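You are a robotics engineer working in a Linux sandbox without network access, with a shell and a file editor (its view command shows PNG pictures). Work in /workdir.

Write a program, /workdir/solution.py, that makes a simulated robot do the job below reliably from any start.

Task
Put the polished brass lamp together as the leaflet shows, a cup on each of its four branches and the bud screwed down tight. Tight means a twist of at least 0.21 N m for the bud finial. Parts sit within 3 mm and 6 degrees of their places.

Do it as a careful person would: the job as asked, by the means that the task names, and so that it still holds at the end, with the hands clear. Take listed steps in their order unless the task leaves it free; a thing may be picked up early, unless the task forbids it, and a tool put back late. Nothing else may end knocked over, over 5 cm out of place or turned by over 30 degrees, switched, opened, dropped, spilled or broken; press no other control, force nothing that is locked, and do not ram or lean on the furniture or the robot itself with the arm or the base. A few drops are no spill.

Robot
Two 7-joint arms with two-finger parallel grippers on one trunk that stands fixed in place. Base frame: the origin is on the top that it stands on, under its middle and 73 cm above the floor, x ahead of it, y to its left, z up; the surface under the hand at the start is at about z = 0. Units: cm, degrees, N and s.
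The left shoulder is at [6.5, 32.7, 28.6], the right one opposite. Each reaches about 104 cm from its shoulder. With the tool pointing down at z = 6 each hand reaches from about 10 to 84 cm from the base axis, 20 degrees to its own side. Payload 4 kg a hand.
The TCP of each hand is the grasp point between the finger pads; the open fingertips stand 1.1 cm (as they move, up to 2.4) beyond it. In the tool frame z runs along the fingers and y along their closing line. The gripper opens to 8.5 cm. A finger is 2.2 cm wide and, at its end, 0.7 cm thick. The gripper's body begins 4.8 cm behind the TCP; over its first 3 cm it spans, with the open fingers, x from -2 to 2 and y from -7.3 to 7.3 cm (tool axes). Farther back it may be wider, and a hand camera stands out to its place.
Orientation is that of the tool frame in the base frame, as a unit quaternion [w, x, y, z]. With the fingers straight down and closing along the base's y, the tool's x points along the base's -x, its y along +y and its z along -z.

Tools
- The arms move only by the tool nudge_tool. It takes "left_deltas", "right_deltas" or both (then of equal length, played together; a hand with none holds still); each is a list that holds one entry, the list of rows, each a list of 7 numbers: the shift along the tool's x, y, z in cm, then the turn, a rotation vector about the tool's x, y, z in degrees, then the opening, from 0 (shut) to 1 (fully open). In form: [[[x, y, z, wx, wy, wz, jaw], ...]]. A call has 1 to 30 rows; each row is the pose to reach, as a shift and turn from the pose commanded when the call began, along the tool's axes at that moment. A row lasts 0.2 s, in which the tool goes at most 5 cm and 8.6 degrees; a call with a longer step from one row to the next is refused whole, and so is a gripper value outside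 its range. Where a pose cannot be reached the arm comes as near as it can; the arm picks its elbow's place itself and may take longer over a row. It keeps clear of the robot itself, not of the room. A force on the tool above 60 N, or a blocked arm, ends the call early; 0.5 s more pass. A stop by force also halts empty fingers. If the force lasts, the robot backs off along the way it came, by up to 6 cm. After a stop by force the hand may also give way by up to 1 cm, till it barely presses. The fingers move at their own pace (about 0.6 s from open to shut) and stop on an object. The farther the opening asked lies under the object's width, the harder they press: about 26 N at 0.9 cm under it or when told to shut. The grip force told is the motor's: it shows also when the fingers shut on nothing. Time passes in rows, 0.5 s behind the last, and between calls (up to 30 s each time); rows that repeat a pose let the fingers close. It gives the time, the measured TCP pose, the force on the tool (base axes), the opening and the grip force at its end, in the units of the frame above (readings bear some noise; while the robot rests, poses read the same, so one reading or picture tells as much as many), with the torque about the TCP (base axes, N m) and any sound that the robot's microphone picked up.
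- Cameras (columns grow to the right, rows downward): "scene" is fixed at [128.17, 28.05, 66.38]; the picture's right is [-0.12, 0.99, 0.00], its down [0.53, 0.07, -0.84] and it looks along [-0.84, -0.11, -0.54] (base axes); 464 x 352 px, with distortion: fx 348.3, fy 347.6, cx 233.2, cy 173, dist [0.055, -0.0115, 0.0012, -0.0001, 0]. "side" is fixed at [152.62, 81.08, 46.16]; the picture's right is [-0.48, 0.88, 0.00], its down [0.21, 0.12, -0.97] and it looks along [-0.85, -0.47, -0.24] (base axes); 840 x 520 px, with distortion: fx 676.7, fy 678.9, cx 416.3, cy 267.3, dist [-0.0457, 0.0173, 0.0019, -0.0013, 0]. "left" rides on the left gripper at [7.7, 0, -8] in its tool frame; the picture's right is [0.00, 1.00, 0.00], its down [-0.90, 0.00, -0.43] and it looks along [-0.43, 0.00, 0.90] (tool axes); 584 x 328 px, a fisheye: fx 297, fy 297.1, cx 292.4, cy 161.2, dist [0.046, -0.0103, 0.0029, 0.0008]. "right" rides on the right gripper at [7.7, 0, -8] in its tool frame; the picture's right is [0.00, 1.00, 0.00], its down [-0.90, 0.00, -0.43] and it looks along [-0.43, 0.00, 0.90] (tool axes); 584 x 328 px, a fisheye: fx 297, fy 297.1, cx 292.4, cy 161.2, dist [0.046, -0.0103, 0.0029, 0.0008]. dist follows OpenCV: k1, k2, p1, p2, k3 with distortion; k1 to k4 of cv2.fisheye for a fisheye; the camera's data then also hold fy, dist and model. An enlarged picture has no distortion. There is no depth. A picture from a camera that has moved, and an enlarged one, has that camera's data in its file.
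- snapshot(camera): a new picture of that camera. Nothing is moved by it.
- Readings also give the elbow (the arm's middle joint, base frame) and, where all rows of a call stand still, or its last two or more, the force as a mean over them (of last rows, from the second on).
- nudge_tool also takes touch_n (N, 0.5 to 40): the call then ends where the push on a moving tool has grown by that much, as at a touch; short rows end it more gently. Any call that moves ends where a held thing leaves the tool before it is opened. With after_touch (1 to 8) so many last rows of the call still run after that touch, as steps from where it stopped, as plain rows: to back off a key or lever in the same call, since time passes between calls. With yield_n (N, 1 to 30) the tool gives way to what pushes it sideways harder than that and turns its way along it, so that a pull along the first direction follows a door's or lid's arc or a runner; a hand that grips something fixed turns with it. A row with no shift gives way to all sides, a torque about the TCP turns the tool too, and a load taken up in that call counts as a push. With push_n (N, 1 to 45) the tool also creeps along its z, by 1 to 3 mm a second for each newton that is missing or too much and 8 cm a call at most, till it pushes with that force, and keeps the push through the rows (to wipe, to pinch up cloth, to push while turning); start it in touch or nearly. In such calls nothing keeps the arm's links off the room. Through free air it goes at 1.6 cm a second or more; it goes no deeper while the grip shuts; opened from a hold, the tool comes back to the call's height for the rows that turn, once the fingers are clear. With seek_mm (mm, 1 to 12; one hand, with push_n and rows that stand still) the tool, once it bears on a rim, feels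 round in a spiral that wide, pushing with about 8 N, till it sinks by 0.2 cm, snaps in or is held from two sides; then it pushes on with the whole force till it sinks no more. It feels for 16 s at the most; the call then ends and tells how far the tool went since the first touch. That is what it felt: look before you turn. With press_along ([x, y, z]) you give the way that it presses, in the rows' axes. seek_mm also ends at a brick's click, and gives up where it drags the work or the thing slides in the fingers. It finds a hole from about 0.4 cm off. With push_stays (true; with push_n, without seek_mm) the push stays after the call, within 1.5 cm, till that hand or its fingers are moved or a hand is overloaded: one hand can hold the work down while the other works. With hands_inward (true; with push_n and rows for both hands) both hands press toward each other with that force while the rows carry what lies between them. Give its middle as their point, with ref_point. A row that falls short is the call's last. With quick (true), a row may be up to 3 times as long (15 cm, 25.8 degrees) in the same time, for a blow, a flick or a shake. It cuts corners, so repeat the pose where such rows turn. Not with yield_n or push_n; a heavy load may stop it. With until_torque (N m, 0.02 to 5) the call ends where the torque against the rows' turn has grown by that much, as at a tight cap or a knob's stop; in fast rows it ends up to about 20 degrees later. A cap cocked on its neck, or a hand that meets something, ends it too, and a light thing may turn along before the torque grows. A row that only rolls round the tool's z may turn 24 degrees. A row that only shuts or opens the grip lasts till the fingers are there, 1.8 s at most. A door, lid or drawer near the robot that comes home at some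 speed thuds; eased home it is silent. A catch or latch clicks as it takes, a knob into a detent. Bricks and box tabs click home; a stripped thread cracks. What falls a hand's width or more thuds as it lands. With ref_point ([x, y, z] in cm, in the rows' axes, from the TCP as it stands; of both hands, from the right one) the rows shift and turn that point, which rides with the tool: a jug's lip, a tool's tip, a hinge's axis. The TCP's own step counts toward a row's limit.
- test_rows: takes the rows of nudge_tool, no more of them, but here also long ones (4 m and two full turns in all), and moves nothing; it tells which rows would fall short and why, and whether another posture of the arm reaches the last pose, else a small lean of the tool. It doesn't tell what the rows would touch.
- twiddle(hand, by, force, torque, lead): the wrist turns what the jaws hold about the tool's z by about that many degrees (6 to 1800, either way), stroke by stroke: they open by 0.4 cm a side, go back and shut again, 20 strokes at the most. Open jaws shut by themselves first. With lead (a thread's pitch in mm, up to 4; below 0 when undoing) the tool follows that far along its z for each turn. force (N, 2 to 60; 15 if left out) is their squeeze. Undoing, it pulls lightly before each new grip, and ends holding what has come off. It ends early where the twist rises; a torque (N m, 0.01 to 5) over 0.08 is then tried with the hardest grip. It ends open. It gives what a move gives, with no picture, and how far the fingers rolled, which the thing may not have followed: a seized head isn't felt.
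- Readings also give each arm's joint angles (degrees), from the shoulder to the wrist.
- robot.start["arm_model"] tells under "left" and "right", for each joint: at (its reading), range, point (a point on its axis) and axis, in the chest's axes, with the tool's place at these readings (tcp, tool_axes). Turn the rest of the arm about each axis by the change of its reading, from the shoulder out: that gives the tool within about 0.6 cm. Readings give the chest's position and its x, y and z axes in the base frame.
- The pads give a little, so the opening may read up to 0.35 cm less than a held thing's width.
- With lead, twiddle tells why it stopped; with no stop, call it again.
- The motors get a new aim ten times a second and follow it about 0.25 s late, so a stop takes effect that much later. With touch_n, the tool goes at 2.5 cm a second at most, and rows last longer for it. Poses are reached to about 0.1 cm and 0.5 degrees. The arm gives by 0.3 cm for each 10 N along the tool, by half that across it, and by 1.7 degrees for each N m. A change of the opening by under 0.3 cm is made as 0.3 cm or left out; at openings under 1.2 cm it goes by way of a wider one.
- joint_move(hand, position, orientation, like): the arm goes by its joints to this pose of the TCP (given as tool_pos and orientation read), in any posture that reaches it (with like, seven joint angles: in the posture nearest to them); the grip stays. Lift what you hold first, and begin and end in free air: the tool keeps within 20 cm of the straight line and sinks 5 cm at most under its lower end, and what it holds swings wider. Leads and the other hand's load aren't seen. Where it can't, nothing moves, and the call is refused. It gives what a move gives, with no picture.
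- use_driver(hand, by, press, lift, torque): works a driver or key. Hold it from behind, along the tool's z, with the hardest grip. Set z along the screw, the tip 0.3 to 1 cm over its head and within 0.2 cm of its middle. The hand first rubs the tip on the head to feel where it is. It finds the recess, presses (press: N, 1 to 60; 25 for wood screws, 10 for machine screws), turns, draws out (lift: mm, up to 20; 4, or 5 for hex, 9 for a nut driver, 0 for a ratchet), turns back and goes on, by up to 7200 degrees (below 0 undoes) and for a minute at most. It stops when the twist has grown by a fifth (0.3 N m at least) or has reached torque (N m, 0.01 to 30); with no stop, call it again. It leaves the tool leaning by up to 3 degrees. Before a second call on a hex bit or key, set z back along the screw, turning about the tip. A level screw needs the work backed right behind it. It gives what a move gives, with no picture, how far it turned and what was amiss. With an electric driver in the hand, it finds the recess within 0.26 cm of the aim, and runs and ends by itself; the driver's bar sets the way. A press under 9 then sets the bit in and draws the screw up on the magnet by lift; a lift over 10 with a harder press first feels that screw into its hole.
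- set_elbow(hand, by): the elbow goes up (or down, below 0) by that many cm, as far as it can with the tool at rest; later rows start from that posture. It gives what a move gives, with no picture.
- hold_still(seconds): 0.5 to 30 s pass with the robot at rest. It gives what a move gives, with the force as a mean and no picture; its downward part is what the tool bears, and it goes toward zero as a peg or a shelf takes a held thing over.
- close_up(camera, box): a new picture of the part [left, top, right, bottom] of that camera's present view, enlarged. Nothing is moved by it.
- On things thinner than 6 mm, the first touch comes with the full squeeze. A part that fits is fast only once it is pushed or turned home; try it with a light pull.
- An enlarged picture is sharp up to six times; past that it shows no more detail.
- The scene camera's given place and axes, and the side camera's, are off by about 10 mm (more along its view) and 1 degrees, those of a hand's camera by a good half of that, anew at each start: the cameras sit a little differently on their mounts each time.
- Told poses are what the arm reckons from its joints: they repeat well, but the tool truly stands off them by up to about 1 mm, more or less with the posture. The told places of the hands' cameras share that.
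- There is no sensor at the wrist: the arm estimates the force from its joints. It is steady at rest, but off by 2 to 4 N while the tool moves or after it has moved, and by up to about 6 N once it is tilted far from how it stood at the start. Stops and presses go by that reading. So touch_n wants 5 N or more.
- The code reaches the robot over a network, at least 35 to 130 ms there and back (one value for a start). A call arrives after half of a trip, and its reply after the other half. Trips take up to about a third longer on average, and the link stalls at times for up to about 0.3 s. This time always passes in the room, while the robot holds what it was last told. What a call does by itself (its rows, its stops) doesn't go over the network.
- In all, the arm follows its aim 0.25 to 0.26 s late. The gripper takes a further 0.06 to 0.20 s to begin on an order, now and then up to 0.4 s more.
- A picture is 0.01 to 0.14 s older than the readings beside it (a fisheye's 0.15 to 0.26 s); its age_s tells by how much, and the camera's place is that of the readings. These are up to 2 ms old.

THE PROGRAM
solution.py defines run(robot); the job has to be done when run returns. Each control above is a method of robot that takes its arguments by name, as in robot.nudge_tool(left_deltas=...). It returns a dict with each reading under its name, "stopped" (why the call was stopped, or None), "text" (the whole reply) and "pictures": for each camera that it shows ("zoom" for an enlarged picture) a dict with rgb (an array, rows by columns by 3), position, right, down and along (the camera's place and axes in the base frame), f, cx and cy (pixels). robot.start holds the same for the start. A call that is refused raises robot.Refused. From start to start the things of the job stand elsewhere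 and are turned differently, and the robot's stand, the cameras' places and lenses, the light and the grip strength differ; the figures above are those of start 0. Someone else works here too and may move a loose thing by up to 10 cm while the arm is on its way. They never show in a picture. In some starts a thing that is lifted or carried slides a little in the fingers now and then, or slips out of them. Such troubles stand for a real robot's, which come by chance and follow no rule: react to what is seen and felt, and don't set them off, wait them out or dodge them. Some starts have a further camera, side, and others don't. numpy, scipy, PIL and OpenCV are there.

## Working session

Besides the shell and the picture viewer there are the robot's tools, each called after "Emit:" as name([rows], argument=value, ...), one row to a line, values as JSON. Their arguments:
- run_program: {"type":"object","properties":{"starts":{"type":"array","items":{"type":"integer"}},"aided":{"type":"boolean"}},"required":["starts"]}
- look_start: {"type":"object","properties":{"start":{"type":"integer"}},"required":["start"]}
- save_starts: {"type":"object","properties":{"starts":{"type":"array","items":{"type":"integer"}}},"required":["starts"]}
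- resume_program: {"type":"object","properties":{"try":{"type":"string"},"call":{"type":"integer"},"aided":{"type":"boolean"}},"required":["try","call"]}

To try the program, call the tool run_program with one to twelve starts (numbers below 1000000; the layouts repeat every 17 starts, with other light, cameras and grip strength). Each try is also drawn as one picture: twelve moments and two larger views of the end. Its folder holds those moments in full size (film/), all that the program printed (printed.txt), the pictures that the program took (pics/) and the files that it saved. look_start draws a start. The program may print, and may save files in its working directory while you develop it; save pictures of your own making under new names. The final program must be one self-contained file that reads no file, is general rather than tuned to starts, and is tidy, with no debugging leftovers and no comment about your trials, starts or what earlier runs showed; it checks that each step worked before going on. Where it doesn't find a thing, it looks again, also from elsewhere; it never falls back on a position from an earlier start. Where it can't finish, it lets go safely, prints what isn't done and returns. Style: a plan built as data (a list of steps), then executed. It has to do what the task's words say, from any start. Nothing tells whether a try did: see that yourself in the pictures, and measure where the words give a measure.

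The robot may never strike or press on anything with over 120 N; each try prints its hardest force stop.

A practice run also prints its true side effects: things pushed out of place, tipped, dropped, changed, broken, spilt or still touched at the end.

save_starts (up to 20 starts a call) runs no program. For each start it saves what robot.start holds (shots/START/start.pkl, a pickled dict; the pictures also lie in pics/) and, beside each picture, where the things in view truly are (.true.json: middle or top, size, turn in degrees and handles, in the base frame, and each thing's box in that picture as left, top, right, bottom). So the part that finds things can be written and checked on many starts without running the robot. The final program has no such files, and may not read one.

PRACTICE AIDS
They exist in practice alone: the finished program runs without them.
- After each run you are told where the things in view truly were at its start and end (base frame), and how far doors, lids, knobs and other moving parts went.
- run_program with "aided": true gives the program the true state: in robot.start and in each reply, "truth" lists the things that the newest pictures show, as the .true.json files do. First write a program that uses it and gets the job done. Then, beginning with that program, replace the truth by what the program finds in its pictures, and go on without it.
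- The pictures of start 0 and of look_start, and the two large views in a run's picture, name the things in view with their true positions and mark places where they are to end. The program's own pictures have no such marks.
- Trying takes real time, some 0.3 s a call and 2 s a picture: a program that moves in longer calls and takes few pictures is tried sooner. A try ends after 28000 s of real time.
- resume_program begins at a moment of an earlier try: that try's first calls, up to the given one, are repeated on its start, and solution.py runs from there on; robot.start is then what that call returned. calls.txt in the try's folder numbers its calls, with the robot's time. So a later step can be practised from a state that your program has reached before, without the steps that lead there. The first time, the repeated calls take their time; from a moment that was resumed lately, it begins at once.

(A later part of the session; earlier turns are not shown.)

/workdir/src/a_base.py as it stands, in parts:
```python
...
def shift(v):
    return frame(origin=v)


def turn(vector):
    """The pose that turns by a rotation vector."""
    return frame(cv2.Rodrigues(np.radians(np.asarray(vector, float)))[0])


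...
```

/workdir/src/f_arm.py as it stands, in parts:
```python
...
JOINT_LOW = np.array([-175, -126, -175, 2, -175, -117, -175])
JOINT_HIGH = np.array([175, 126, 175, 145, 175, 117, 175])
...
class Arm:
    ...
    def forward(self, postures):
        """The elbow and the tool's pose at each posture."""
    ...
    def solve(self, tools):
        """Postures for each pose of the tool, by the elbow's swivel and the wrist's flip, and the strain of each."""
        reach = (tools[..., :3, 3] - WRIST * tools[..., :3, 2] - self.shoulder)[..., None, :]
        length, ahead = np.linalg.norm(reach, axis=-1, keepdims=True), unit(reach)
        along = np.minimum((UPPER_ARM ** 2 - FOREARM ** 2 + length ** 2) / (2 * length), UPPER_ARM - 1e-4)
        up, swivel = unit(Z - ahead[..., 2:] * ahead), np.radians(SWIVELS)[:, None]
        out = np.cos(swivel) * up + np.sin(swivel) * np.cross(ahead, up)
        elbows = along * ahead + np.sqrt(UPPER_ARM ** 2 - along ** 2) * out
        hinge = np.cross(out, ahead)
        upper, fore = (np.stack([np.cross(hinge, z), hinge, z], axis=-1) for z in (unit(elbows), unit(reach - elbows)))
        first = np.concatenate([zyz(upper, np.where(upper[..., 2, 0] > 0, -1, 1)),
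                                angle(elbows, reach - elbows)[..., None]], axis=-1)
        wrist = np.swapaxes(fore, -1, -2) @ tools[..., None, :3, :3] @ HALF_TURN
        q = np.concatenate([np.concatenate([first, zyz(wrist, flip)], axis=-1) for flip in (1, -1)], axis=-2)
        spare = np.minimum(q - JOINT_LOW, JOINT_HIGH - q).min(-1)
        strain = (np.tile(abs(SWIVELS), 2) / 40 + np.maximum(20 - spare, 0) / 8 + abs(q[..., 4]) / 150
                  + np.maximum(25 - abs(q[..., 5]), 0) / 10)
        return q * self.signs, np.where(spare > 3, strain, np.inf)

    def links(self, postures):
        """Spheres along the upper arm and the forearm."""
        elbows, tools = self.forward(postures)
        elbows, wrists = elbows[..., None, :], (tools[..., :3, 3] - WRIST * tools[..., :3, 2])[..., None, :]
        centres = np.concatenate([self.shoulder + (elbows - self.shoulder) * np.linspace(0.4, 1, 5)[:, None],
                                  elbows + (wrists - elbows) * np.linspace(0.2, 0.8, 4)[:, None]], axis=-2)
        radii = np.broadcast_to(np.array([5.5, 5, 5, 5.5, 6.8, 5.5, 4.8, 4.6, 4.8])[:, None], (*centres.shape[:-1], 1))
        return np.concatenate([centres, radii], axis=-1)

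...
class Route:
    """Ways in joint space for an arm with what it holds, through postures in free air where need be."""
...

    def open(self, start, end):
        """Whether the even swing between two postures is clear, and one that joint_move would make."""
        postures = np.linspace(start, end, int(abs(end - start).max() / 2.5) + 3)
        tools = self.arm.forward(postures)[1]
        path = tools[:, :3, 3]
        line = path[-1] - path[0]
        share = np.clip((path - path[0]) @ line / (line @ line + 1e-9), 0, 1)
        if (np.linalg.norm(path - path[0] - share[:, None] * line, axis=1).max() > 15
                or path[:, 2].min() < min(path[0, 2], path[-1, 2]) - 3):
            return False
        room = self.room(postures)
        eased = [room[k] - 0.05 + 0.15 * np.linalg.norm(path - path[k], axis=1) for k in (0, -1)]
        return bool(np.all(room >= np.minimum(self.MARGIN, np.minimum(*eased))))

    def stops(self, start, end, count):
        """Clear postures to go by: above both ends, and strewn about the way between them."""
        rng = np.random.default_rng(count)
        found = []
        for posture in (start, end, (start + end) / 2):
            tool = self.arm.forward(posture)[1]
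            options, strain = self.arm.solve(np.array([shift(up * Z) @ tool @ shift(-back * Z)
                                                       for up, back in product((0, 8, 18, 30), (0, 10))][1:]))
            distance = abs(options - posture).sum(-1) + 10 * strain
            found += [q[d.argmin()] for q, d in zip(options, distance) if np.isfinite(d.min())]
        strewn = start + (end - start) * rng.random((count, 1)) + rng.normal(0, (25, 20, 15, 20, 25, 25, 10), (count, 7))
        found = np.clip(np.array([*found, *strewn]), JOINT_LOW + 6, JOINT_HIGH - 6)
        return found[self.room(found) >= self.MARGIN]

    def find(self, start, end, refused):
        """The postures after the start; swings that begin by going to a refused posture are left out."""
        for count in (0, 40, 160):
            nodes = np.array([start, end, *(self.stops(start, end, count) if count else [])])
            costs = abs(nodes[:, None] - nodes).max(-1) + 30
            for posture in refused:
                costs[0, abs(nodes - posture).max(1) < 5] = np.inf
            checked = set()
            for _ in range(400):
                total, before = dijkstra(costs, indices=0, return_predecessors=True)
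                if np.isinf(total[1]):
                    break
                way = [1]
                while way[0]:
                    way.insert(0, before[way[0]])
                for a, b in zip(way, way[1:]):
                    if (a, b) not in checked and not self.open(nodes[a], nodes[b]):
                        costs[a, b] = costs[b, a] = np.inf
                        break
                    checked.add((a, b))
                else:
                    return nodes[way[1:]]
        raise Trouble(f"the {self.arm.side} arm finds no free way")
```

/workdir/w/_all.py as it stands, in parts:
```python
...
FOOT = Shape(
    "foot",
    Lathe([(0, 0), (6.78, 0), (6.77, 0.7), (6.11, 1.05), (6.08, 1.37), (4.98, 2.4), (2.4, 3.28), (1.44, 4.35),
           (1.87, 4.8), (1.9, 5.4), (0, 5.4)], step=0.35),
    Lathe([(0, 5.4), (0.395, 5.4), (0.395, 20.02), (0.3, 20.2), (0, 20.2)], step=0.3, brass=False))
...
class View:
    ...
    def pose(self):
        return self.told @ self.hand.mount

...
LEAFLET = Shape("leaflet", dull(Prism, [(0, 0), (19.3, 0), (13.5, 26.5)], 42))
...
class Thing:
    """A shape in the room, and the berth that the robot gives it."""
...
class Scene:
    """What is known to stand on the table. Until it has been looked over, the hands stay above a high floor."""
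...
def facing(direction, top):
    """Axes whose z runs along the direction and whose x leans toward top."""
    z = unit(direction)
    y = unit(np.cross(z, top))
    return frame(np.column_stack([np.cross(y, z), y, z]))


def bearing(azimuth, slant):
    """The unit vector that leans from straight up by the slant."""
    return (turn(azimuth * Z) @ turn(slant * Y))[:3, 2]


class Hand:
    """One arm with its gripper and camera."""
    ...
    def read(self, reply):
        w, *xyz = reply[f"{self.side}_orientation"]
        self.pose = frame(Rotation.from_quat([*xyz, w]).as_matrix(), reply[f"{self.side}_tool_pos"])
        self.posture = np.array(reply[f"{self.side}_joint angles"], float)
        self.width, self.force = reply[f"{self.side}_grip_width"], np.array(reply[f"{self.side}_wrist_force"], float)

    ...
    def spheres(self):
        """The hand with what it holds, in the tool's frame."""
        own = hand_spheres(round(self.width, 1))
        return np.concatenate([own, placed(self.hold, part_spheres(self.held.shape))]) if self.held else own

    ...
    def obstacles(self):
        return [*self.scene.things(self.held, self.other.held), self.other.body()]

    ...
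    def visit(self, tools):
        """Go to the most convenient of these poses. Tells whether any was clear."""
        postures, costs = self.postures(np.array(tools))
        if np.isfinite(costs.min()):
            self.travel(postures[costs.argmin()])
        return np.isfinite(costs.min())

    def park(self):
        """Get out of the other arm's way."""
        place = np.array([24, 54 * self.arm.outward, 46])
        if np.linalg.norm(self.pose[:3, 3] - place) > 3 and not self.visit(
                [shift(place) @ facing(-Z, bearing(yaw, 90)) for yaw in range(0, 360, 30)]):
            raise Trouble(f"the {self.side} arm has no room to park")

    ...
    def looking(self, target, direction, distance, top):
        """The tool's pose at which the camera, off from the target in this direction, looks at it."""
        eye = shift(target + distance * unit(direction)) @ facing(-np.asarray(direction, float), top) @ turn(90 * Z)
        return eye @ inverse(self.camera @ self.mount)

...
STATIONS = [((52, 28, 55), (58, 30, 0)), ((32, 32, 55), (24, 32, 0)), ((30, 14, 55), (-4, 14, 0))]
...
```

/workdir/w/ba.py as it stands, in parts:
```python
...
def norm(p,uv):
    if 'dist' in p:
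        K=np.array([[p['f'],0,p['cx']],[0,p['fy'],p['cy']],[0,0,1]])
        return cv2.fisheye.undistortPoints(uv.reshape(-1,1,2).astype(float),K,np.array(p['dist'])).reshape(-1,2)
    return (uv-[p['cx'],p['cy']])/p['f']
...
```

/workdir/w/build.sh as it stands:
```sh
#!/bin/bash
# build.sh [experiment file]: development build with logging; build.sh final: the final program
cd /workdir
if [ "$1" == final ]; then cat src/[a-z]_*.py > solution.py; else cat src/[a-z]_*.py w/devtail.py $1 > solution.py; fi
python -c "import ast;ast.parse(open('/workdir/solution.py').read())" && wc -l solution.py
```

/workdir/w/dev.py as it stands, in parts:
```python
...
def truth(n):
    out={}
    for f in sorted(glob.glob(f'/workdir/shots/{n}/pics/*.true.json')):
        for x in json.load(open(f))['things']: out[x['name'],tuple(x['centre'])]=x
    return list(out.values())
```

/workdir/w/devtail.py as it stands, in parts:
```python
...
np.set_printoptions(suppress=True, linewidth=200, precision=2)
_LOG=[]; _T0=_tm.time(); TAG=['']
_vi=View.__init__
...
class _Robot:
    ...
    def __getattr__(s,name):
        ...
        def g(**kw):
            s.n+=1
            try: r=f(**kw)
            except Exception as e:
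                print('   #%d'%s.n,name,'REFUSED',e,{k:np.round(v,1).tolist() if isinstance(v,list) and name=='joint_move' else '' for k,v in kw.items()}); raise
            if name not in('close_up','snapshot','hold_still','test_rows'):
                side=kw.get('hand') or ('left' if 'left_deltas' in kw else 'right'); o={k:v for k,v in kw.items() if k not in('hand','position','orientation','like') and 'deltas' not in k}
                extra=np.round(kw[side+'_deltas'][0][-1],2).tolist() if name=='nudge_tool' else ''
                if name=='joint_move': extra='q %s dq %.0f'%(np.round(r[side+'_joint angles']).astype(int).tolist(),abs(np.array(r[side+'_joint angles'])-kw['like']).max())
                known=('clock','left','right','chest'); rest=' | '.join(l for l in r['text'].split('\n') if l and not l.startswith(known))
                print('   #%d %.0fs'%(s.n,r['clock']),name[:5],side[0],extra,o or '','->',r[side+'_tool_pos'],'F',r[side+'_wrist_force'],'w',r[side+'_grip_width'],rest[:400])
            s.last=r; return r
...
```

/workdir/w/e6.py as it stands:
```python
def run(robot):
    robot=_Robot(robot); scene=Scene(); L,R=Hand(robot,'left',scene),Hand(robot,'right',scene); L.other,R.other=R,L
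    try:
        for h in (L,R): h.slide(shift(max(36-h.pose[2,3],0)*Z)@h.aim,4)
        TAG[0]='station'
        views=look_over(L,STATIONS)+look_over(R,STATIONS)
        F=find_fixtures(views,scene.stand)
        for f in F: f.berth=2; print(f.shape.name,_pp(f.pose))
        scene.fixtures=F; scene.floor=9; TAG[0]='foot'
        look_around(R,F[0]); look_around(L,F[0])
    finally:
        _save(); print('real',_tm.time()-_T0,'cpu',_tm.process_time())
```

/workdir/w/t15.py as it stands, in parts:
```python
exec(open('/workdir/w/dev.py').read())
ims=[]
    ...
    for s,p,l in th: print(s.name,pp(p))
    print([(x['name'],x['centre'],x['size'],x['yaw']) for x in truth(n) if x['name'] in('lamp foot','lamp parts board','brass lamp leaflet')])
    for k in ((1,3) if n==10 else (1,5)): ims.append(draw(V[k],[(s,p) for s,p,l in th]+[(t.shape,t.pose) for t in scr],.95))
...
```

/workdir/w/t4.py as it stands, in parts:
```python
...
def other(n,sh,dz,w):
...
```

```bash
cd /workdir; python - <<'E'
s=open('src/f_arm.py').read()
a=s.index('    def open(self'); b=s.index('    def find(self')
s=s[:a]+'''    def open(self, start, end):
        """Whether the even swing between two postures is clear; near its ends it may be as tight as they are."""
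        postures = np.linspace(start, end, int(abs(end - start).sum() / 5) + 3)
        room, path = self.room(postures), self.arm.forward(postures)[1][:, :3, 3]
        eased = [room[k] - 0.05 + 0.15 * np.linalg.norm(path - path[k], axis=1) for k in (0, -1)]
        return bool(np.all(room >= np.minimum(self.MARGIN, np.minimum(*eased))))

    def legs(self, start, end):
        """The swing cut into legs on which the tool keeps as near the straight line as joint_move wants it."""
        path = self.arm.forward(np.linspace(start, end, 15))[1][:, :3, 3]
        line = path[-1] - path[0]
        share = np.clip((path - path[0]) @ line / (line @ line + 1e-9), 0, 1)
        if (np.linalg.norm(path - path[0] - share[:, None] * line, axis=1).max() < 14
                and path[:, 2].min() > min(path[0, 2], path[-1, 2]) - 3):
            return [end]
        return self.legs(start, (start + end) / 2) + self.legs((start + end) / 2, end)

    def stops(self, start, end, count):
        """Clear postures to go by: above both ends, with the arm reared up, and strewn about these."""
        rng, found = np.random.default_rng(count), []
        for posture in (start, end):
            tool = self.arm.forward(posture)[1]
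            options, strain = self.arm.solve(np.array([shift(up * Z) @ tool @ shift(-back * Z)
                                                       for up, back in product((0, 6, 14, 24), (0, 8))][1:]))
            distance = abs(options - posture).sum(-1) + 10 * strain
            found += [q[d.argmin()] for q, d in zip(options, distance) if np.isfinite(d.min())]
        for base, wrist, rear in product((0, 0.5, 1), (0, 0.5, 1), (0.35, 0.7, 1)):
            found.append(start + (end - start) * np.repeat([base, wrist], (4, 3)))
            found[-1][1:4] += rear * ((-5, 0, 85) - found[-1][1:4])
        strewn = rng.choice(found, count) + rng.normal(0, (20, 12, 12, 15, 20, 20, 20), (count, 7))
        found = np.clip(np.array([*found, *strewn]), JOINT_LOW + 6, JOINT_HIGH - 6)
        return found[self.room(found) >= self.MARGIN]

'''+s[b:]
s=s.replace("for count in (0, 40, 160):","for count in (0, 1, 60, 200):")
s=s.replace("""                    return nodes[way[1:]]
""","""                    return [leg for a, b in zip(way, way[1:]) for leg in self.legs(nodes[a], nodes[b])]
""")
s=s.replace("costs = abs(nodes[:, None] - nodes).max(-1) + 30","costs = np.linalg.norm(nodes[:, None] - nodes, axis=-1) + 25")
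s=s.replace("+ abs(q[..., 4]) / 150","+ (q[..., 4] / 100) ** 2")
open('src/f_arm.py','w').write(s)
s=open('w/devtail.py').read()
s=s.replace("_LOG=[];","_F=open('trace.txt','w',buffering=1)\ndef log(*a): print(*a,file=_F)\n_LOG=[];").replace("print('   #","log('   #")
open('w/devtail.py','w').write(s)
E
cat >> w/dev.py <<'E'
import types
def fake(n):
    s=pickle.load(open(f'/workdir/shots/{n}/start.pkl','rb')); rb=types.SimpleNamespace(start=s); sc=Scene(); L,R=Hand(rb,'left',sc),Hand(rb,'right',sc); L.other,R.other=R,L
    return sc,L,R
def teleport(h,q): h.posture=q; h.aim=h.pose=h.arm.forward(q)[1]
E
cat > w/t16.py <<'E'
exec(open('/workdir/w/dev.py').read())
rng=np.random.default_rng(1); stats=[]
def trav(self,q):
    t=time.time()
    try: w=Route(self.arm,self.spheres(),self.obstacles(),self.scene.floor).find(self.posture,q,[]); d=sum(abs(b-a).max()/21+1.2 for a,b in zip([self.posture]+w,w)); stats.append((len(w),d,d-abs(q-self.posture).max()/21-1.2,time.time()-t))
    except Trouble: print('FAIL',n,self.side,self.posture,q,self.pose[:3,3],self.arm.forward(q)[1][:3,3],time.time()-t)
    teleport(self,q)
Hand.travel=trav
for n in range(17):
    sc,L,R=fake(n); tr={x['name']:x for x in truth(n)}
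    for h in (L,R):
        T=shift(max(36-h.pose[2,3],0)*Z)@h.pose; Q,s=h.arm.solve(T); teleport(h,Q[(abs(Q-h.posture).sum(1)).argmin()])
    for h in (L,R):
        h.other.park()
        for eye,target in np.multiply(STATIONS,(1,h.arm.outward,1)): assert h.visit([h.looking(target,eye-target,np.linalg.norm(eye-target),X)])
    lf=tr['brass lamp leaflet']; sc.floor=3
    sc.fixtures=[Thing(FOOT,shift(np.multiply(tr['lamp foot']['centre'],(1,1,0))),1),Thing(LEAFLET,shift(np.multiply(lf['centre'],(1,1,0)))@turn((lf['yaw']+90)*Z)@shift(-9.65*X),1)]
    for h in (R,L):
        h.other.park()
        for k in range(25):
            x=rng.choice(truth(n)); T=shift(np.multiply(x['centre'],(1,1,0))+2*Z)@facing(-bearing(rng.uniform(0,360),rng.uniform(0,60)),bearing(rng.uniform(0,360),90))@shift(-8*Z)
            h.visit([T])
stats=np.array(stats); print(len(stats),np.percentile(stats,[50,90,99,100],axis=0))
E
python w/t16.py
```

```text
FAIL 0 right [  71.755   35.613   -0.     108.977   19.443   56.819 -146.958] [ 52.71   69.837  -0.     35.365 -20.196  47.329  60.278] [24.4   -4.724  9.227] [50.922 38.958  8.749] 4.614505290985107
FAIL 0 right [  59.179   72.25    20.724   19.839  -19.194   87.729 -169.841] [ -49.399   -4.245    0.      82.504    0.     101.741 -130.601] [46.426 26.691  9.997] [ 24. -54.  46.] 1.7229878902435303
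FAIL 0 left [-46.039  32.559 -37.659 121.399   7.708  21.999 120.058] [ 26.659  48.718  26.413  75.769 -22.812  60.38  -91.379] [46.956 37.34   9.564] [61.761 20.13  10.   ] 3.1287970542907715
FAIL 0 left [ 26.659  48.718  26.413  75.769 -22.812  60.38  -91.379] [  6.435  26.454   0.    117.941  -4.774  29.792 129.57 ] [61.761 20.13  10.   ] [45.821 27.221  9.951] 2.3660504817962646
FAIL 0 left [  2.533  29.464   0.    112.492   3.708  29.337   7.227] [-35.945  52.726 -52.345  89.092  42.647  44.003  29.63 ] [50.772 32.001  9.903] [65.116 34.11   9.621] 2.9796040058135986
FAIL 1 right [  9.68   31.667   0.    110.772  -3.385  53.109 -62.656] [  12.241   52.915   53.292  112.993  -56.116   85.243 -150.081] [ 38.269 -26.013   9.7  ] [ 37.792 -30.604   8.32 ] 2.9576635360717773
FAIL 1 right [  12.241   52.915   53.292  112.993  -56.116   85.243 -150.081] [  70.965   35.72    78.712  139.851  -54.05    47.283 -150.645] [ 37.792 -30.604   8.32 ] [ 29.215 -25.621   9.997] 2.3331034183502197
FAIL 1 right [83.391 38.943 -0.    92.295 10.099 49.426 -9.897] [  44.488   62.314   -0.      52.64   -27.122   84.39  -121.667] [15.845 16.153  9.929] [36.771 16.909  8.755] 4.074278116226196
FAIL 1 right [  44.488   62.314   -0.      52.64   -27.122   84.39  -121.667] [  58.147   27.934   43.202  127.158  -34.655   45.494 -165.656] [36.771 16.909  8.755] [ 30.029 -17.682   9.896] 3.0309696197509766
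FAIL 1 right [ 30.91   24.745  -0.    122.755  -3.814  42.732  41.637] [ 70.87   54.883  51.609 109.534 -94.951  74.638 -18.826] [ 30.196 -16.885   9.866] [34.092 12.946  8.102] 3.516035795211792
FAIL 1 right [ 53.715  55.036  51.274 100.733 -24.042  76.72  107.037] [-46.101  31.968  -0.    137.852 -67.052  39.331 115.891] [ 34.41  -24.493   8.474] [ 36.026 -38.152   8.44 ] 2.598811149597168
FAIL 1 left [-49.399  -4.245   0.     82.504   0.    101.741  19.399] [  41.905   52.268    0.      69.497  -26.702   61.258 -151.571] [24. 54. 46.] [ 42.426 -16.073   9.353] 4.637414932250977
FAIL 1 left [  62.519   74.258    0.      14.565    6.721   93.159 -102.982] [ -5.403  32.554   0.    112.262  10.461  54.855  87.288] [ 41.899 -28.178   9.94 ] [36.104 40.463  9.47 ] 3.245457172393799
FAIL 1 left [ -5.403  32.554   0.    112.262  10.461  54.855  87.288] [  66.229   74.183    0.      15.279   -9.973   90.569 -166.294] [36.104 40.463  9.47 ] [ 30.07  -34.947   9.879] 4.253652334213257
FAIL 2 right [ 45.078  -4.869  -0.     79.913  -4.758 109.314 -46.501] [ 54.832  59.909  -0.     47.289  -0.816  63.195 104.433] [ 21.527 -14.001  47.866] [46.914 25.75   9.887] 3.751758575439453
FAIL 2 right [  93.241   51.625   53.972  102.757  -18.452   37.948 -115.503] [ -49.399   -4.245    0.      82.504    0.     101.741 -130.601] [41.465  0.022  9.04 ] [ 24. -54.  46.] 2.3373959064483643
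FAIL 2 left [-49.399  -4.245   0.     82.504   0.    101.741  19.399] [-11.607  63.536  -0.     44.368 -10.086  93.525 -37.548] [24. 54. 46.] [62.344 39.05   9.33 ] 3.0305593013763428
FAIL 2 left [-11.607  63.536  -0.     44.368 -10.086  93.525 -37.548] [10.434 38.508  0.    93.268  7.072 42.116 86.525] [62.344 39.05   9.33 ] [58.617 25.909  9.924] 2.907064199447632
FAIL 2 left [10.434 38.508  0.    93.268  7.072 42.116 86.525] [-38.102  50.618 -54.073  91.978  34.254  58.937   6.852] [58.617 25.909  9.924] [54.852 34.465  9.879] 2.8076956272125244
FAIL 2 left [  1.475  50.669   0.     68.314   8.578  70.709 152.284] [ 5.918 37.67   0.    95.619 -3.139 56.487 86.091] [61.077 35.94   9.812] [48.982 27.124  9.877] 2.29632830619812
FAIL 2 left [ -14.162   27.418    0.     115.75    -8.299   34.89  -112.483] [ -5.728  54.813 -50.633  83.277  59.594  76.86   52.336] [44.838 40.165  9.967] [59.059 23.824  9.555] 3.7485976219177246
FAIL 2 left [ -5.728  54.813 -50.633  83.277  59.594  76.86   52.336] [ 24.61   32.663  37.893 132.345  69.73  -25.271 -20.607] [59.059 23.824  9.555] [50.826 33.459  9.045] 2.896488904953003
FAIL 2 left [ 24.61   32.663  37.893 132.345  69.73  -25.271 -20.607] [  8.997  48.986 -26.598  84.266  -6.177  55.716 145.849] [50.826 33.459  9.045] [47.024  0.822  9.223] 3.1366167068481445
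FAIL 3 right [ 45.327  -5.014  -0.     80.063  -4.715 109.312 -46.809] [ 32.938  48.998 -26.686  87.961  62.087  28.55   48.438] [ 21.384 -14.024  47.853] [53.742 15.494  8.933] 2.6183323860168457
FAIL 3 right [ 32.938  48.998 -26.686  87.961  62.087  28.55   48.438] [ 83.982  35.724  -0.    127.671  18.277  53.654  33.284] [53.742 15.494  8.933] [ 15.463 -17.805   8.292] 2.090921640396118
FAIL 3 right [ -7.266  34.367 -35.975 120.274  -3.862  38.465 162.002] [45.339 68.488 -0.    28.99  -5.353 70.494 83.079] [ 32.354 -12.569   9.363] [58.026 23.517  9.792] 3.6542747020721436
FAIL 3 right [45.339 68.488 -0.    28.99  -5.353 70.494 83.079] [-49.399  -4.245   0.     82.504   0.    101.741  49.399] [58.026 23.517  9.792] [ 24. -54.  46.] 3.0443649291992188
FAIL 3 left [-49.399  -4.245   0.     82.504   0.    101.741  19.399] [ 26.35   50.728 -53.871  90.457  38.041  61.044  82.71 ] [24. 54. 46.] [ 31.033 -10.099   9.954] 2.3694188594818115
FAIL 3 left [ 58.51   62.059   0.     48.996  -2.926  94.744 -62.302] [  8.714  36.682  -0.     97.547  12.442  48.491 -88.772] [ 32.364 -13.053   9.193] [52.783 30.882  9.89 ] 2.680565118789673
FAIL 3 left [  8.714  36.682  -0.     97.547  12.442  48.491 -88.772] [-40.302  54.808 -51.497 102.608   6.751  31.122  55.35 ] [52.783 30.882  9.89 ] [55.945 22.447  8.426] 3.610424041748047
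FAIL 3 left [-40.302  54.808 -51.497 102.608   6.751  31.122  55.35 ] [ 35.652  29.023  -0.    133.196 -48.915  39.93   81.078] [55.945 22.447  8.426] [17.445  6.364  8.872] 2.927508592605591
FAIL 3 left [  47.52    34.29     0.     115.429  -25.754   53.537 -132.593] [  51.781   60.796   74.482   94.3    -68.082   73.334 -152.643] [17.922  3.965  9.028] [56.323 18.505  9.94 ] 3.3076956272125244
FAIL 3 left [  51.781   60.796   74.482   94.3    -68.082   73.334 -152.643] [ -15.323   23.192    0.     124.561  -11.411   34.475 -132.32 ] [56.323 18.505  9.94 ] [38.19  38.226  9.946] 3.349946975708008
FAIL 3 left [ -15.323   23.192    0.     124.561  -11.411   34.475 -132.32 ] [10.136 49.911 -0.    69.225  2.495 70.329 53.313] [38.19  38.226  9.946] [59.934 24.646  9.885] 3.1787827014923096
FAIL 3 left [10.136 49.911 -0.    69.225  2.495 70.329 53.313] [-19.6    33.907   0.    107.032 -22.267  48.042  50.732] [59.934 24.646  9.885] [46.396 38.127  9.622] 1.761038064956665
FAIL 3 left [-19.6    33.907   0.    107.032 -22.267  48.042  50.732] [-36.263  53.04  -52.048  87.82   36.29   46.402  80.694] [46.396 38.127  9.622] [63.857 33.318  9.636] 3.038834571838379
FAIL 3 left [-29.547  70.834   0.     44.606 -35.239  95.739 145.769] [-22.997  33.18    0.    110.581 -28.58   45.363  46.558] [62.193 44.429  7.527] [45.889 38.484  9.489] 2.7690839767456055
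FAIL 4 left [ 60.965  23.534   0.    123.852   3.838  38.761 -44.772] [  78.299   53.757   52.69   118.82  -103.208   72.797   -0.985] [21.918  6.997  9.948] [ 29.361 -13.6     7.967] 3.3619449138641357
FAIL 5 left [ 38.692  50.135   0.     18.629  -0.    111.236 141.308] [ 11.57   -4.765  -0.     94.816   9.178  59.367 -13.559] [54.07 -5.5  36.  ] [49.646 28.4   44.193] 1.702035665512085
FAIL 5 right [ 45.284  -4.856  -0.     79.943  -4.642 109.187 -46.622] [  57.555   48.186   57.807  115.531  -21.31    32.149 -131.091] [ 21.542 -13.941  47.836] [ 47.542 -33.313   9.056] 3.0367956161499023
FAIL 5 right [  57.555   48.186   57.807  115.531  -21.31    32.149 -131.091] [ -3.632  19.458  -0.    140.007  36.858  31.368 -36.317] [ 47.542 -33.313   9.056] [ 27.581 -44.053   9.565] 2.562012195587158
FAIL 5 right [69.459 36.768  0.    96.182 -2.609 44.341 13.659] [ 75.391  47.939  27.302  98.658  97.964 -50.605  13.421] [22.504 13.853  9.987] [22.987 24.713  8.391] 5.2491066455841064
FAIL 5 right [ 75.391  47.939  27.302  98.658  97.964 -50.605  13.421] [ 16.773  32.937  -0.    117.47   16.381  54.884 -37.157] [22.987 24.713  8.391] [ 33.018 -32.313   9.102] 2.138577461242676
FAIL 5 left [-49.399  -4.245   0.     82.504   0.    101.741  19.399] [ 24.905  53.098 -53.035 109.36  -71.126 -32.741 -55.096] [24. 54. 46.] [ 36.803 -20.139   8.438] 2.6567554473876953
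FAIL 5 left [ 24.905  53.098 -53.035 109.36  -71.126 -32.741 -55.096] [ 116.097   27.112   44.675  139.468    6.256   25.165 -162.295] [ 36.803 -20.139   8.438] [19.764 12.93   9.428] 2.621652603149414
FAIL 5 left [ 69.814  28.275   0.    140.976  28.814  41.793  96.88 ] [ 45.395  54.649 -50.99   87.758  55.032  37.241 145.561] [19.588 24.85   8.731] [ 20.14  -30.039   9.297] 3.387962818145752
FAIL 5 left [59.252 65.128 -0.    34.898 -1.584 84.346 -7.405] [-42.555  22.575   0.    140.994 -55.348  30.79  -39.264] [ 39.401 -24.811   9.974] [32.435 39.577  9.25 ] 3.3887646198272705
FAIL 6 right [ 20.569  21.162   0.    135.338  24.275  37.211 124.178] [-35.893  58.153 -79.141 112.403  48.478  71.796 141.585] [ 29.209 -32.509   9.601] [ 38.644 -24.685   9.769] 3.4880824089050293
FAIL 6 right [-35.893  58.153 -79.141 112.403  48.478  71.796 141.585] [-19.77   18.809  -0.    139.149  -6.793  38.498  19.672] [ 38.644 -24.685   9.769] [ 22.503 -36.51    9.659] 3.2650139331817627
FAIL 6 left [ 31.787  15.93    0.    141.379  -3.179  34.891 -78.686] [66.052 53.639 -0.    60.165 -3.856 64.313 50.387] [20.065 23.129  9.817] [ 30.134 -25.957   9.981] 4.519219160079956
FAIL 7 right [ 45.128  -5.032   0.     80.09   -4.699 109.318 -46.46 ] [ 57.618  52.124  -0.     64.262  -7.185  69.86  -44.502] [ 21.442 -14.098  47.847] [34.045 18.01   9.9  ] 2.935065507888794
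FAIL 7 right [ 15.156  54.479 -51.33   92.238  19.849  39.446  -6.814] [ 16.034  25.803  -0.    118.547   2.341  34.84   32.494] [34.829 14.625  9.057] [ 41.837 -23.453   9.997] 2.5454792976379395
FAIL 7 left [-49.399  -4.245   0.     82.504   0.    101.741  19.399] [ 29.147  53.152 -52.586  98.837  86.671  41.239 119.397] [24. 54. 46.] [ 39.514 -20.513   8.949] 2.916043996810913
FAIL 7 left [ 63.92   49.21  -26.3    77.076  29.905  70.897  94.949] [ 22.648  20.674   0.    129.213 -10.776  30.611 -38.765] [ 21.981 -16.455   9.781] [33.1   18.5    9.964] 2.5293495655059814
FAIL 7 left [  47.12    36.38    -0.     109.866  -56.573   25.904 -125.204] [ 56.286  57.575   0.     51.516  -2.329  68.201 -45.51 ] [ 32.906 -12.558   9.053] [ 42.04  -23.116   9.985] 4.205481052398682
FAIL 7 left [ 33.789  48.452 -27.049  95.839 -28.56   20.791 134.777] [  15.168   21.286    0.     139.926  -25.426   37.95  -136.032] [ 32.519 -22.695   8.478] [20.252 20.67   9.403] 2.5251126289367676
FAIL 7 left [  15.168   21.286    0.     139.926  -25.426   37.95  -136.032] [ 70.383  61.082   0.     47.612 -19.846  71.63  -96.761] [20.252 20.67   9.403] [ 19.095 -33.441   9.573] 3.9900012016296387
FAIL 8 left [ 29.957  21.29    0.    127.456  -2.614  32.448 -66.206] [ 56.131  76.121   0.     26.102 -39.244  85.5   -67.36 ] [32.439 16.888  9.996] [ 28.176 -35.065   8.169] 3.6741750240325928
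FAIL 9 right [ -23.897   30.203   -0.     130.759  -37.43    44.761 -109.759] [ 41.938  49.648  -0.     85.695 -19.471  76.727 -15.213] [ 31.685 -29.893   8.829] [28.259  0.496  8.466] 2.812237024307251
FAIL 9 right [ 23.694  49.009  -0.     77.779  -2.059  77.889 135.868] [  9.881  31.188  -0.    108.957 -11.53   44.616  16.209] [ 45.869 -14.316   9.265] [ 44.361 -21.907   9.9  ] 1.9378619194030762
FAIL 9 right [  9.699  28.987  -0.    115.62   20.547  41.5   -67.526] [  72.778   51.036   -0.      78.854    1.527   17.751 -125.971] [ 43.055 -33.969   9.759] [27.97  37.029  8.757] 2.6148524284362793
FAIL 9 right [  72.778   51.036   -0.      78.854    1.527   17.751 -125.971] [ -5.658  27.582   0.    115.054  -1.706  39.8   -37.533] [27.97  37.029  8.757] [ 43.122 -36.085   9.991] 1.8388397693634033
FAIL 9 right [ -5.658  27.582   0.    115.054  -1.706  39.8   -37.533] [-21.485  52.597 -53.55  112.508  20.134  65.947  33.471] [ 43.122 -36.085   9.991] [ 28.067 -21.505   8.396] 2.8292195796966553
FAIL 9 right [-21.485  52.597 -53.55  112.508  20.134  65.947  33.471] [-49.399  -4.245   0.     82.504   0.    101.741  49.399] [ 28.067 -21.505   8.396] [ 24. -54.  46.] 2.67488956451416
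FAIL 9 left [-49.399  -4.245   0.     82.504   0.    101.741  19.399] [ 17.117  54.853 -51.822 134.836  44.862  73.413 129.895] [24. 54. 46.] [19.387 31.117  7.504] 2.982947587966919
FAIL 9 left [  52.431   62.729   -0.      54.157  -29.582   84.879 -122.109] [ 77.713  35.755   0.     98.213  -1.946  44.27  128.596] [ 27.94  -20.481   8.503] [ 15.532 -14.217   9.994] 4.854743003845215
FAIL 10 left [ 36.555  45.307   0.     28.506   0.    106.187 143.445] [ 11.436  -4.824  -0.     94.865   8.972  59.29  -13.309] [54.27 -2.79 36.  ] [49.635 28.407 44.203] 1.1264081001281738
FAIL 10 right [ 45.485  -4.926   0.     79.964  -4.628 109.251 -46.847] [ 87.172  54.012  51.048  82.154 -40.166  77.055 -69.395] [ 21.434 -13.939  47.858] [27.912  9.865  9.806] 3.008732795715332
FAIL 10 right [ 87.172  54.012  51.048  82.154 -40.166  77.055 -69.395] [-40.901  30.587  -0.    110.432 -15.622  37.207 102.784] [27.912  9.865  9.806] [ 41.555 -57.132   9.884] 3.451707363128662
FAIL 10 right [-40.901  30.587  -0.    110.432 -15.622  37.207 102.784] [ 36.448  54.497 -50.902  84.528  39.011  81.513 104.934] [ 41.555 -57.132   9.884] [28.155  5.016  9.54 ] 3.4459617137908936
FAIL 10 right [ 36.448  54.497 -50.902  84.528  39.011  81.513 104.934] [-21.957  52.34   53.121  97.327 -58.981  80.969 -80.226] [28.155  5.016  9.54 ] [ 41.164 -59.536   9.198] 3.0637855529785156
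FAIL 10 right [  73.898   54.955  -51.446  104.72    86.436   77.608 -155.817] [ 55.603  33.237  -0.    122.295 -77.484  26.978  -8.705] [11.067 19.234  8.297] [19.96  11.653  8.815] 2.548936367034912
FAIL 10 right [ 55.603  33.237  -0.    122.295 -77.484  26.978  -8.705] [  62.368   53.642   -0.      69.602  -27.111   71.309 -117.379] [19.96  11.653  8.815] [19.28  21.175  9.047] 4.581781625747681
FAIL 10 right [  62.368   53.642   -0.      69.602  -27.111   71.309 -117.379] [ -3.247  27.446   0.    136.751  56.144  36.333   8.869] [19.28  21.175  9.047] [ 30.007 -49.615   8.92 ] 3.682523012161255
FAIL 10 left [-49.399  -4.245   0.     82.504   0.    101.741  19.399] [  54.927   52.743   53.237  106.753  -52.227   84.907 -110.787] [24. 54. 46.] [30.889 10.207  8.623] 3.3626604080200195
FAIL 11 left [-49.399  -4.245   0.     82.504   0.    101.741  19.399] [ 35.636  54.578  51.55   99.097 -17.43   68.592 -68.657] [24. 54. 46.] [39.82  38.616  8.65 ] 3.045708179473877
FAIL 11 left [ 35.636  54.578  51.55   99.097 -17.43   68.592 -68.657] [ 70.216  36.579   0.     98.961  14.145  35.055 -62.08 ] [39.82  38.616  8.65 ] [ 27.867 -14.956   9.795] 2.9203810691833496
FAIL 11 left [ 70.216  36.579   0.     98.961  14.145  35.055 -62.08 ] [  63.341   48.247   -0.      90.346  -65.088   25.46  -100.255] [ 27.867 -14.956   9.795] [ 25.031 -31.802   8.376] 3.5704762935638428
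FAIL 11 left [  63.341   48.247   -0.      90.346  -65.088   25.46  -100.255] [-50.677  32.407   0.    124.662 -40.195  46.274  -2.3  ] [ 25.031 -31.802   8.376] [34.526 45.044  8.813] 2.1965925693511963
FAIL 11 left [-50.677  32.407   0.    124.662 -40.195  46.274  -2.3  ] [ -40.432   49.979   26.498  119.843  -31.654   71.164 -153.432] [34.526 45.044  8.813] [21.678 42.072  7.117] 3.18143367767334
FAIL 11 left [ -40.432   49.979   26.498  119.843  -31.654   71.164 -153.432] [ 59.728  38.097   0.    109.02  -55.446  37.158 -33.597] [21.678 42.072  7.117] [ 16.652 -15.792   8.842] 2.5651192665100098
FAIL 11 left [ 59.728  38.097   0.    109.02  -55.446  37.158 -33.597] [ 100.179   52.53    52.276   86.167  -34.487   56.963 -150.402] [ 16.652 -15.792   8.842] [ 27.912 -16.204   9.855] 3.648933172225952
FAIL 12 right [ 45.428  -4.987  -0.     80.045  -4.626 109.224 -46.757] [ 29.438  57.639   0.     75.884 -74.196  26.067  87.928] [ 21.427 -13.982  47.843] [65.699 15.717  7.643] 2.9935460090637207
FAIL 12 right [ 29.438  57.639   0.     75.884 -74.196  26.067  87.928] [22.535 38.958 -0.    94.666 -5.798 60.605 93.415] [65.699 15.717  7.643] [ 43.463 -14.506   9.729] 1.6378607749938965
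FAIL 12 right [22.535 38.958 -0.    94.666 -5.798 60.605 93.415] [ 51.508  61.736  -0.     47.197  -8.026  51.081 144.386] [ 43.463 -14.506   9.729] [51.566 29.704  9.461] 2.87406587600708
FAIL 12 right [ 51.508  61.736  -0.     47.197  -8.026  51.081 144.386] [ 40.982  33.4    -0.    120.179 -41.217  46.12  144.917] [51.566 29.704  9.461] [20.262 -1.139  8.896] 2.683729410171509
FAIL 12 right [ 29.683  25.374  -0.    120.126   4.747  28.63   96.745] [ 50.538  64.129  -0.     38.176 -10.476  74.     -8.035] [ 40.523 -14.735   9.951] [46.734 24.992  9.858] 3.5938267707824707
FAIL 12 right [ 50.538  64.129  -0.     38.176 -10.476  74.     -8.035] [  7.582  35.677 -34.336 107.2    29.139  50.989 147.037] [46.734 24.992  9.858] [ 41.662 -13.867   9.962] 3.025801181793213
FAIL 12 left [-49.399  -4.245   0.     82.504   0.    101.741  19.399] [ 0.95  49.85   0.    77.76  -9.093 78.665 28.892] [24. 54. 46.] [49.501 27.482  9.095] 2.4166481494903564
FAIL 12 left [ 0.95  49.85   0.    77.76  -9.093 78.665 28.892] [-15.676  25.68   -0.    119.678 -11.094  30.963 -74.405] [49.501 27.482  9.095] [43.731 40.407  9.94 ] 2.186488628387451
FAIL 12 left [-15.676  25.68   -0.    119.678 -11.094  30.963 -74.405] [ 26.009  51.299  54.038  99.194 -33.087  75.641 -86.744] [43.731 40.407  9.94 ] [40.653 36.548  9.301] 2.2785823345184326
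FAIL 12 left [ 26.009  51.299  54.038  99.194 -33.087  75.641 -86.744] [  -8.077   20.321    0.     129.379   -3.803   28.778 -145.219] [40.653 36.548  9.301] [37.146 36.422  9.993] 1.9140045642852783
FAIL 12 left [  -8.077   20.321    0.     129.379   -3.803   28.778 -145.219] [  22.802   60.561   46.431   59.655  -40.664   69.338 -151.032] [37.146 36.422  9.993] [71.145 28.953  9.969] 3.2094430923461914
FAIL 13 right [ 45.391  -4.902   0.     79.937  -4.677 109.288 -46.792] [ 86.985  53.281  52.561 100.442 -53.106  85.28  -98.799] [ 21.447 -13.949  47.864] [16.794  3.307  8.837] 2.7407844066619873
FAIL 13 right [52.944 74.25  -0.    14.074  1.363 91.357 34.72 ] [-49.399  -4.245   0.     82.504   0.    101.741  49.399] [50.021 24.079  9.998] [ 24. -54.  46.] 1.6575770378112793
FAIL 13 left [ 66.089  18.146  -0.    136.095 -25.049  22.071 -37.815] [ 39.634  53.469  51.939  90.772 -20.049  56.302 -51.306] [13.552  3.819  9.861] [54.262 35.31   9.357] 2.8212332725524902
FAIL 13 left [ -2.22   53.001  53.417 123.077 -80.583  83.907 -47.004] [140.23   54.907  24.53   73.485  -1.179  79.086 -10.24 ] [45.069 37.574  7.969] [-15.338  -7.995   8.879] 1.4533789157867432
FAIL 13 left [140.23   54.907  24.53   73.485  -1.179  79.086 -10.24 ] [-23.897  55.325  -0.     90.541 -58.818  63.484 -24.596] [-15.338  -7.995   8.879] [59.592 30.83   7.036] 1.4059696197509766
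FAIL 13 left [-52.476  59.846 -47.88   87.688   6.955  66.107 146.768] [  0.96   37.115   0.     99.301 -20.131  32.872  15.766] [49.021 37.914  8.194] [59.446 26.322  9.678] 2.5910186767578125
FAIL 14 right [ 43.516  35.709  -0.    112.055  -9.473  60.141 -21.911] [ 49.056  56.106  -0.     64.335 -28.616  40.417 -79.543] [ 22.643 -11.105   9.019] [46.847 28.748  9.011] 2.674848794937134
FAIL 14 right [ 49.056  56.106  -0.     64.335 -28.616  40.417 -79.543] [ -49.399   -4.245    0.      82.504    0.     101.741 -130.601] [46.847 28.748  9.011] [ 24. -54.  46.] 2.282423734664917
FAIL 14 left [ 75.587  36.715  -0.     97.06    6.694  52.291 -97.501] [  -8.211   48.755    0.      78.073  -25.485   64.22  -153.871] [19.888 -9.573  9.924] [59.659 28.627  9.291] 2.9008047580718994
FAIL 14 left [  -8.211   48.755    0.      78.073  -25.485   64.22  -153.871] [-14.731  19.644   0.    131.13   -9.716  30.931 -68.654] [59.659 28.627  9.291] [34.504 37.719  9.968] 2.2468013763427734
FAIL 14 left [ 62.147  28.852   0.    114.942 -19.672  30.748 151.219] [ 27.419  51.409  53.499  92.227 -28.188  62.416 -39.162] [21.172 -7.114  9.823] [50.74  41.665  9.698] 2.808741807937622
FAIL 15 left [ -3.529  21.321   0.    129.075  15.761  33.448 125.755] [  51.25    55.736   -0.      63.767  -29.665   64.946 -155.898] [34.965 39.429  9.9  ] [ 33.693 -23.674   9.149] 4.226081609725952
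FAIL 16 right [ 45.227  -4.97    0.     80.036  -4.577 109.266 -46.613] [ 43.302  71.505   0.     29.994   2.366 108.562  41.264] [ 21.503 -14.063  47.84 ] [47.001  3.975  8.918] 2.5872459411621094
FAIL 16 right [ 43.302  71.505   0.     29.994   2.366 108.562  41.264] [ -9.781  22.837  -0.    128.015 -27.738  27.822  51.735] [47.001  3.975  8.918] [ 40.453 -32.117   9.789] 1.9808118343353271
FAIL 16 right [-22.602  19.487  -0.    137.717 -36.543  28.985 124.228] [ 64.237  51.312  -0.     65.055   0.494  64.945 -49.43 ] [ 33.06  -34.592   9.658] [32.423 21.192  9.998] 3.0770866870880127
FAIL 16 right [ 64.237  51.312  -0.     65.055   0.494  64.945 -49.43 ] [   6.383   22.457   -0.     125.511    4.48    28.249 -110.481] [32.423 21.192  9.998] [ 40.733 -30.266   9.976] 1.7443363666534424
FAIL 16 right [ -2.646  24.498  -0.    128.014  18.247  42.549  89.781] [ 60.566  57.752  -0.     53.659 -16.06   64.511  80.883] [ 30.514 -40.693   9.6  ] [32.41  29.533  9.717] 3.3087801933288574
FAIL 16 right [ 60.566  57.752  -0.     53.659 -16.06   64.511  80.883] [  20.882   32.045   -0.     116.004   17.491   52.995 -126.734] [32.41  29.533  9.717] [ 35.565 -29.671   9.31 ] 4.352332830429077
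FAIL 16 left [  -8.475   29.73     0.     136.768  -20.027   45.687 -120.384] [ 74.076  48.428   0.     79.603  24.958  32.334 -24.598] [19.993 27.417  8.69 ] [ 31.259 -30.073   9.22 ] 2.995551586151123
FAIL 16 left [  85.      68.508   66.124   55.577  -62.88    88.044 -154.015] [ 14.091  15.67    0.    138.915  14.222  26.326  45.24 ] [ 31.781 -24.762   9.961] [30.816 30.248  9.952] 4.748475551605225
301 [[ 1.     5.708  0.     0.003]
 [ 2.    11.575  1.649  0.027]
 [ 4.    14.857  6.473  1.325]
 [ 5.    15.713  7.89   2.926]]
```

```bash
cd /workdir; sed -i 's/np.linspace(0.4, 1, 5)\[:, None\]/np.linspace(0.48, 1, 5)[:, None]/' src/f_arm.py; python w/t16.py | tail -12 | cut -c1-220
```

```text
FAIL 13 left [-37.998  39.524   0.    123.077 -65.414  46.598 -59.297] [140.23   54.907  24.53   73.485  -1.179  79.086 -10.24 ] [45.069 37.574  7.969] [-15.338  -7.995   8.879] 4.366279125213623
FAIL 13 left [140.23   54.907  24.53   73.485  -1.179  79.086 -10.24 ] [-23.897  55.325  -0.     90.541 -58.818  63.484 -24.596] [-15.338  -7.995   8.879] [59.592 30.83   7.036] 3.5761890411376953
412 [[ 1.     5.736  0.     0.003]
 [ 2.    10.637  1.2    0.019]
 [ 3.    14.459  3.404  0.107]
 [ 4.    18.822  5.238  0.613]]
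```

```bash
cd /workdir; sed -i "s/print(f.shape.name/log(f.shape.name/; s/print('real'/log('real'/" w/e6.py; w/build.sh w/e6.py; rm -rf runs/010_*
```

```text
1062 solution.py
```

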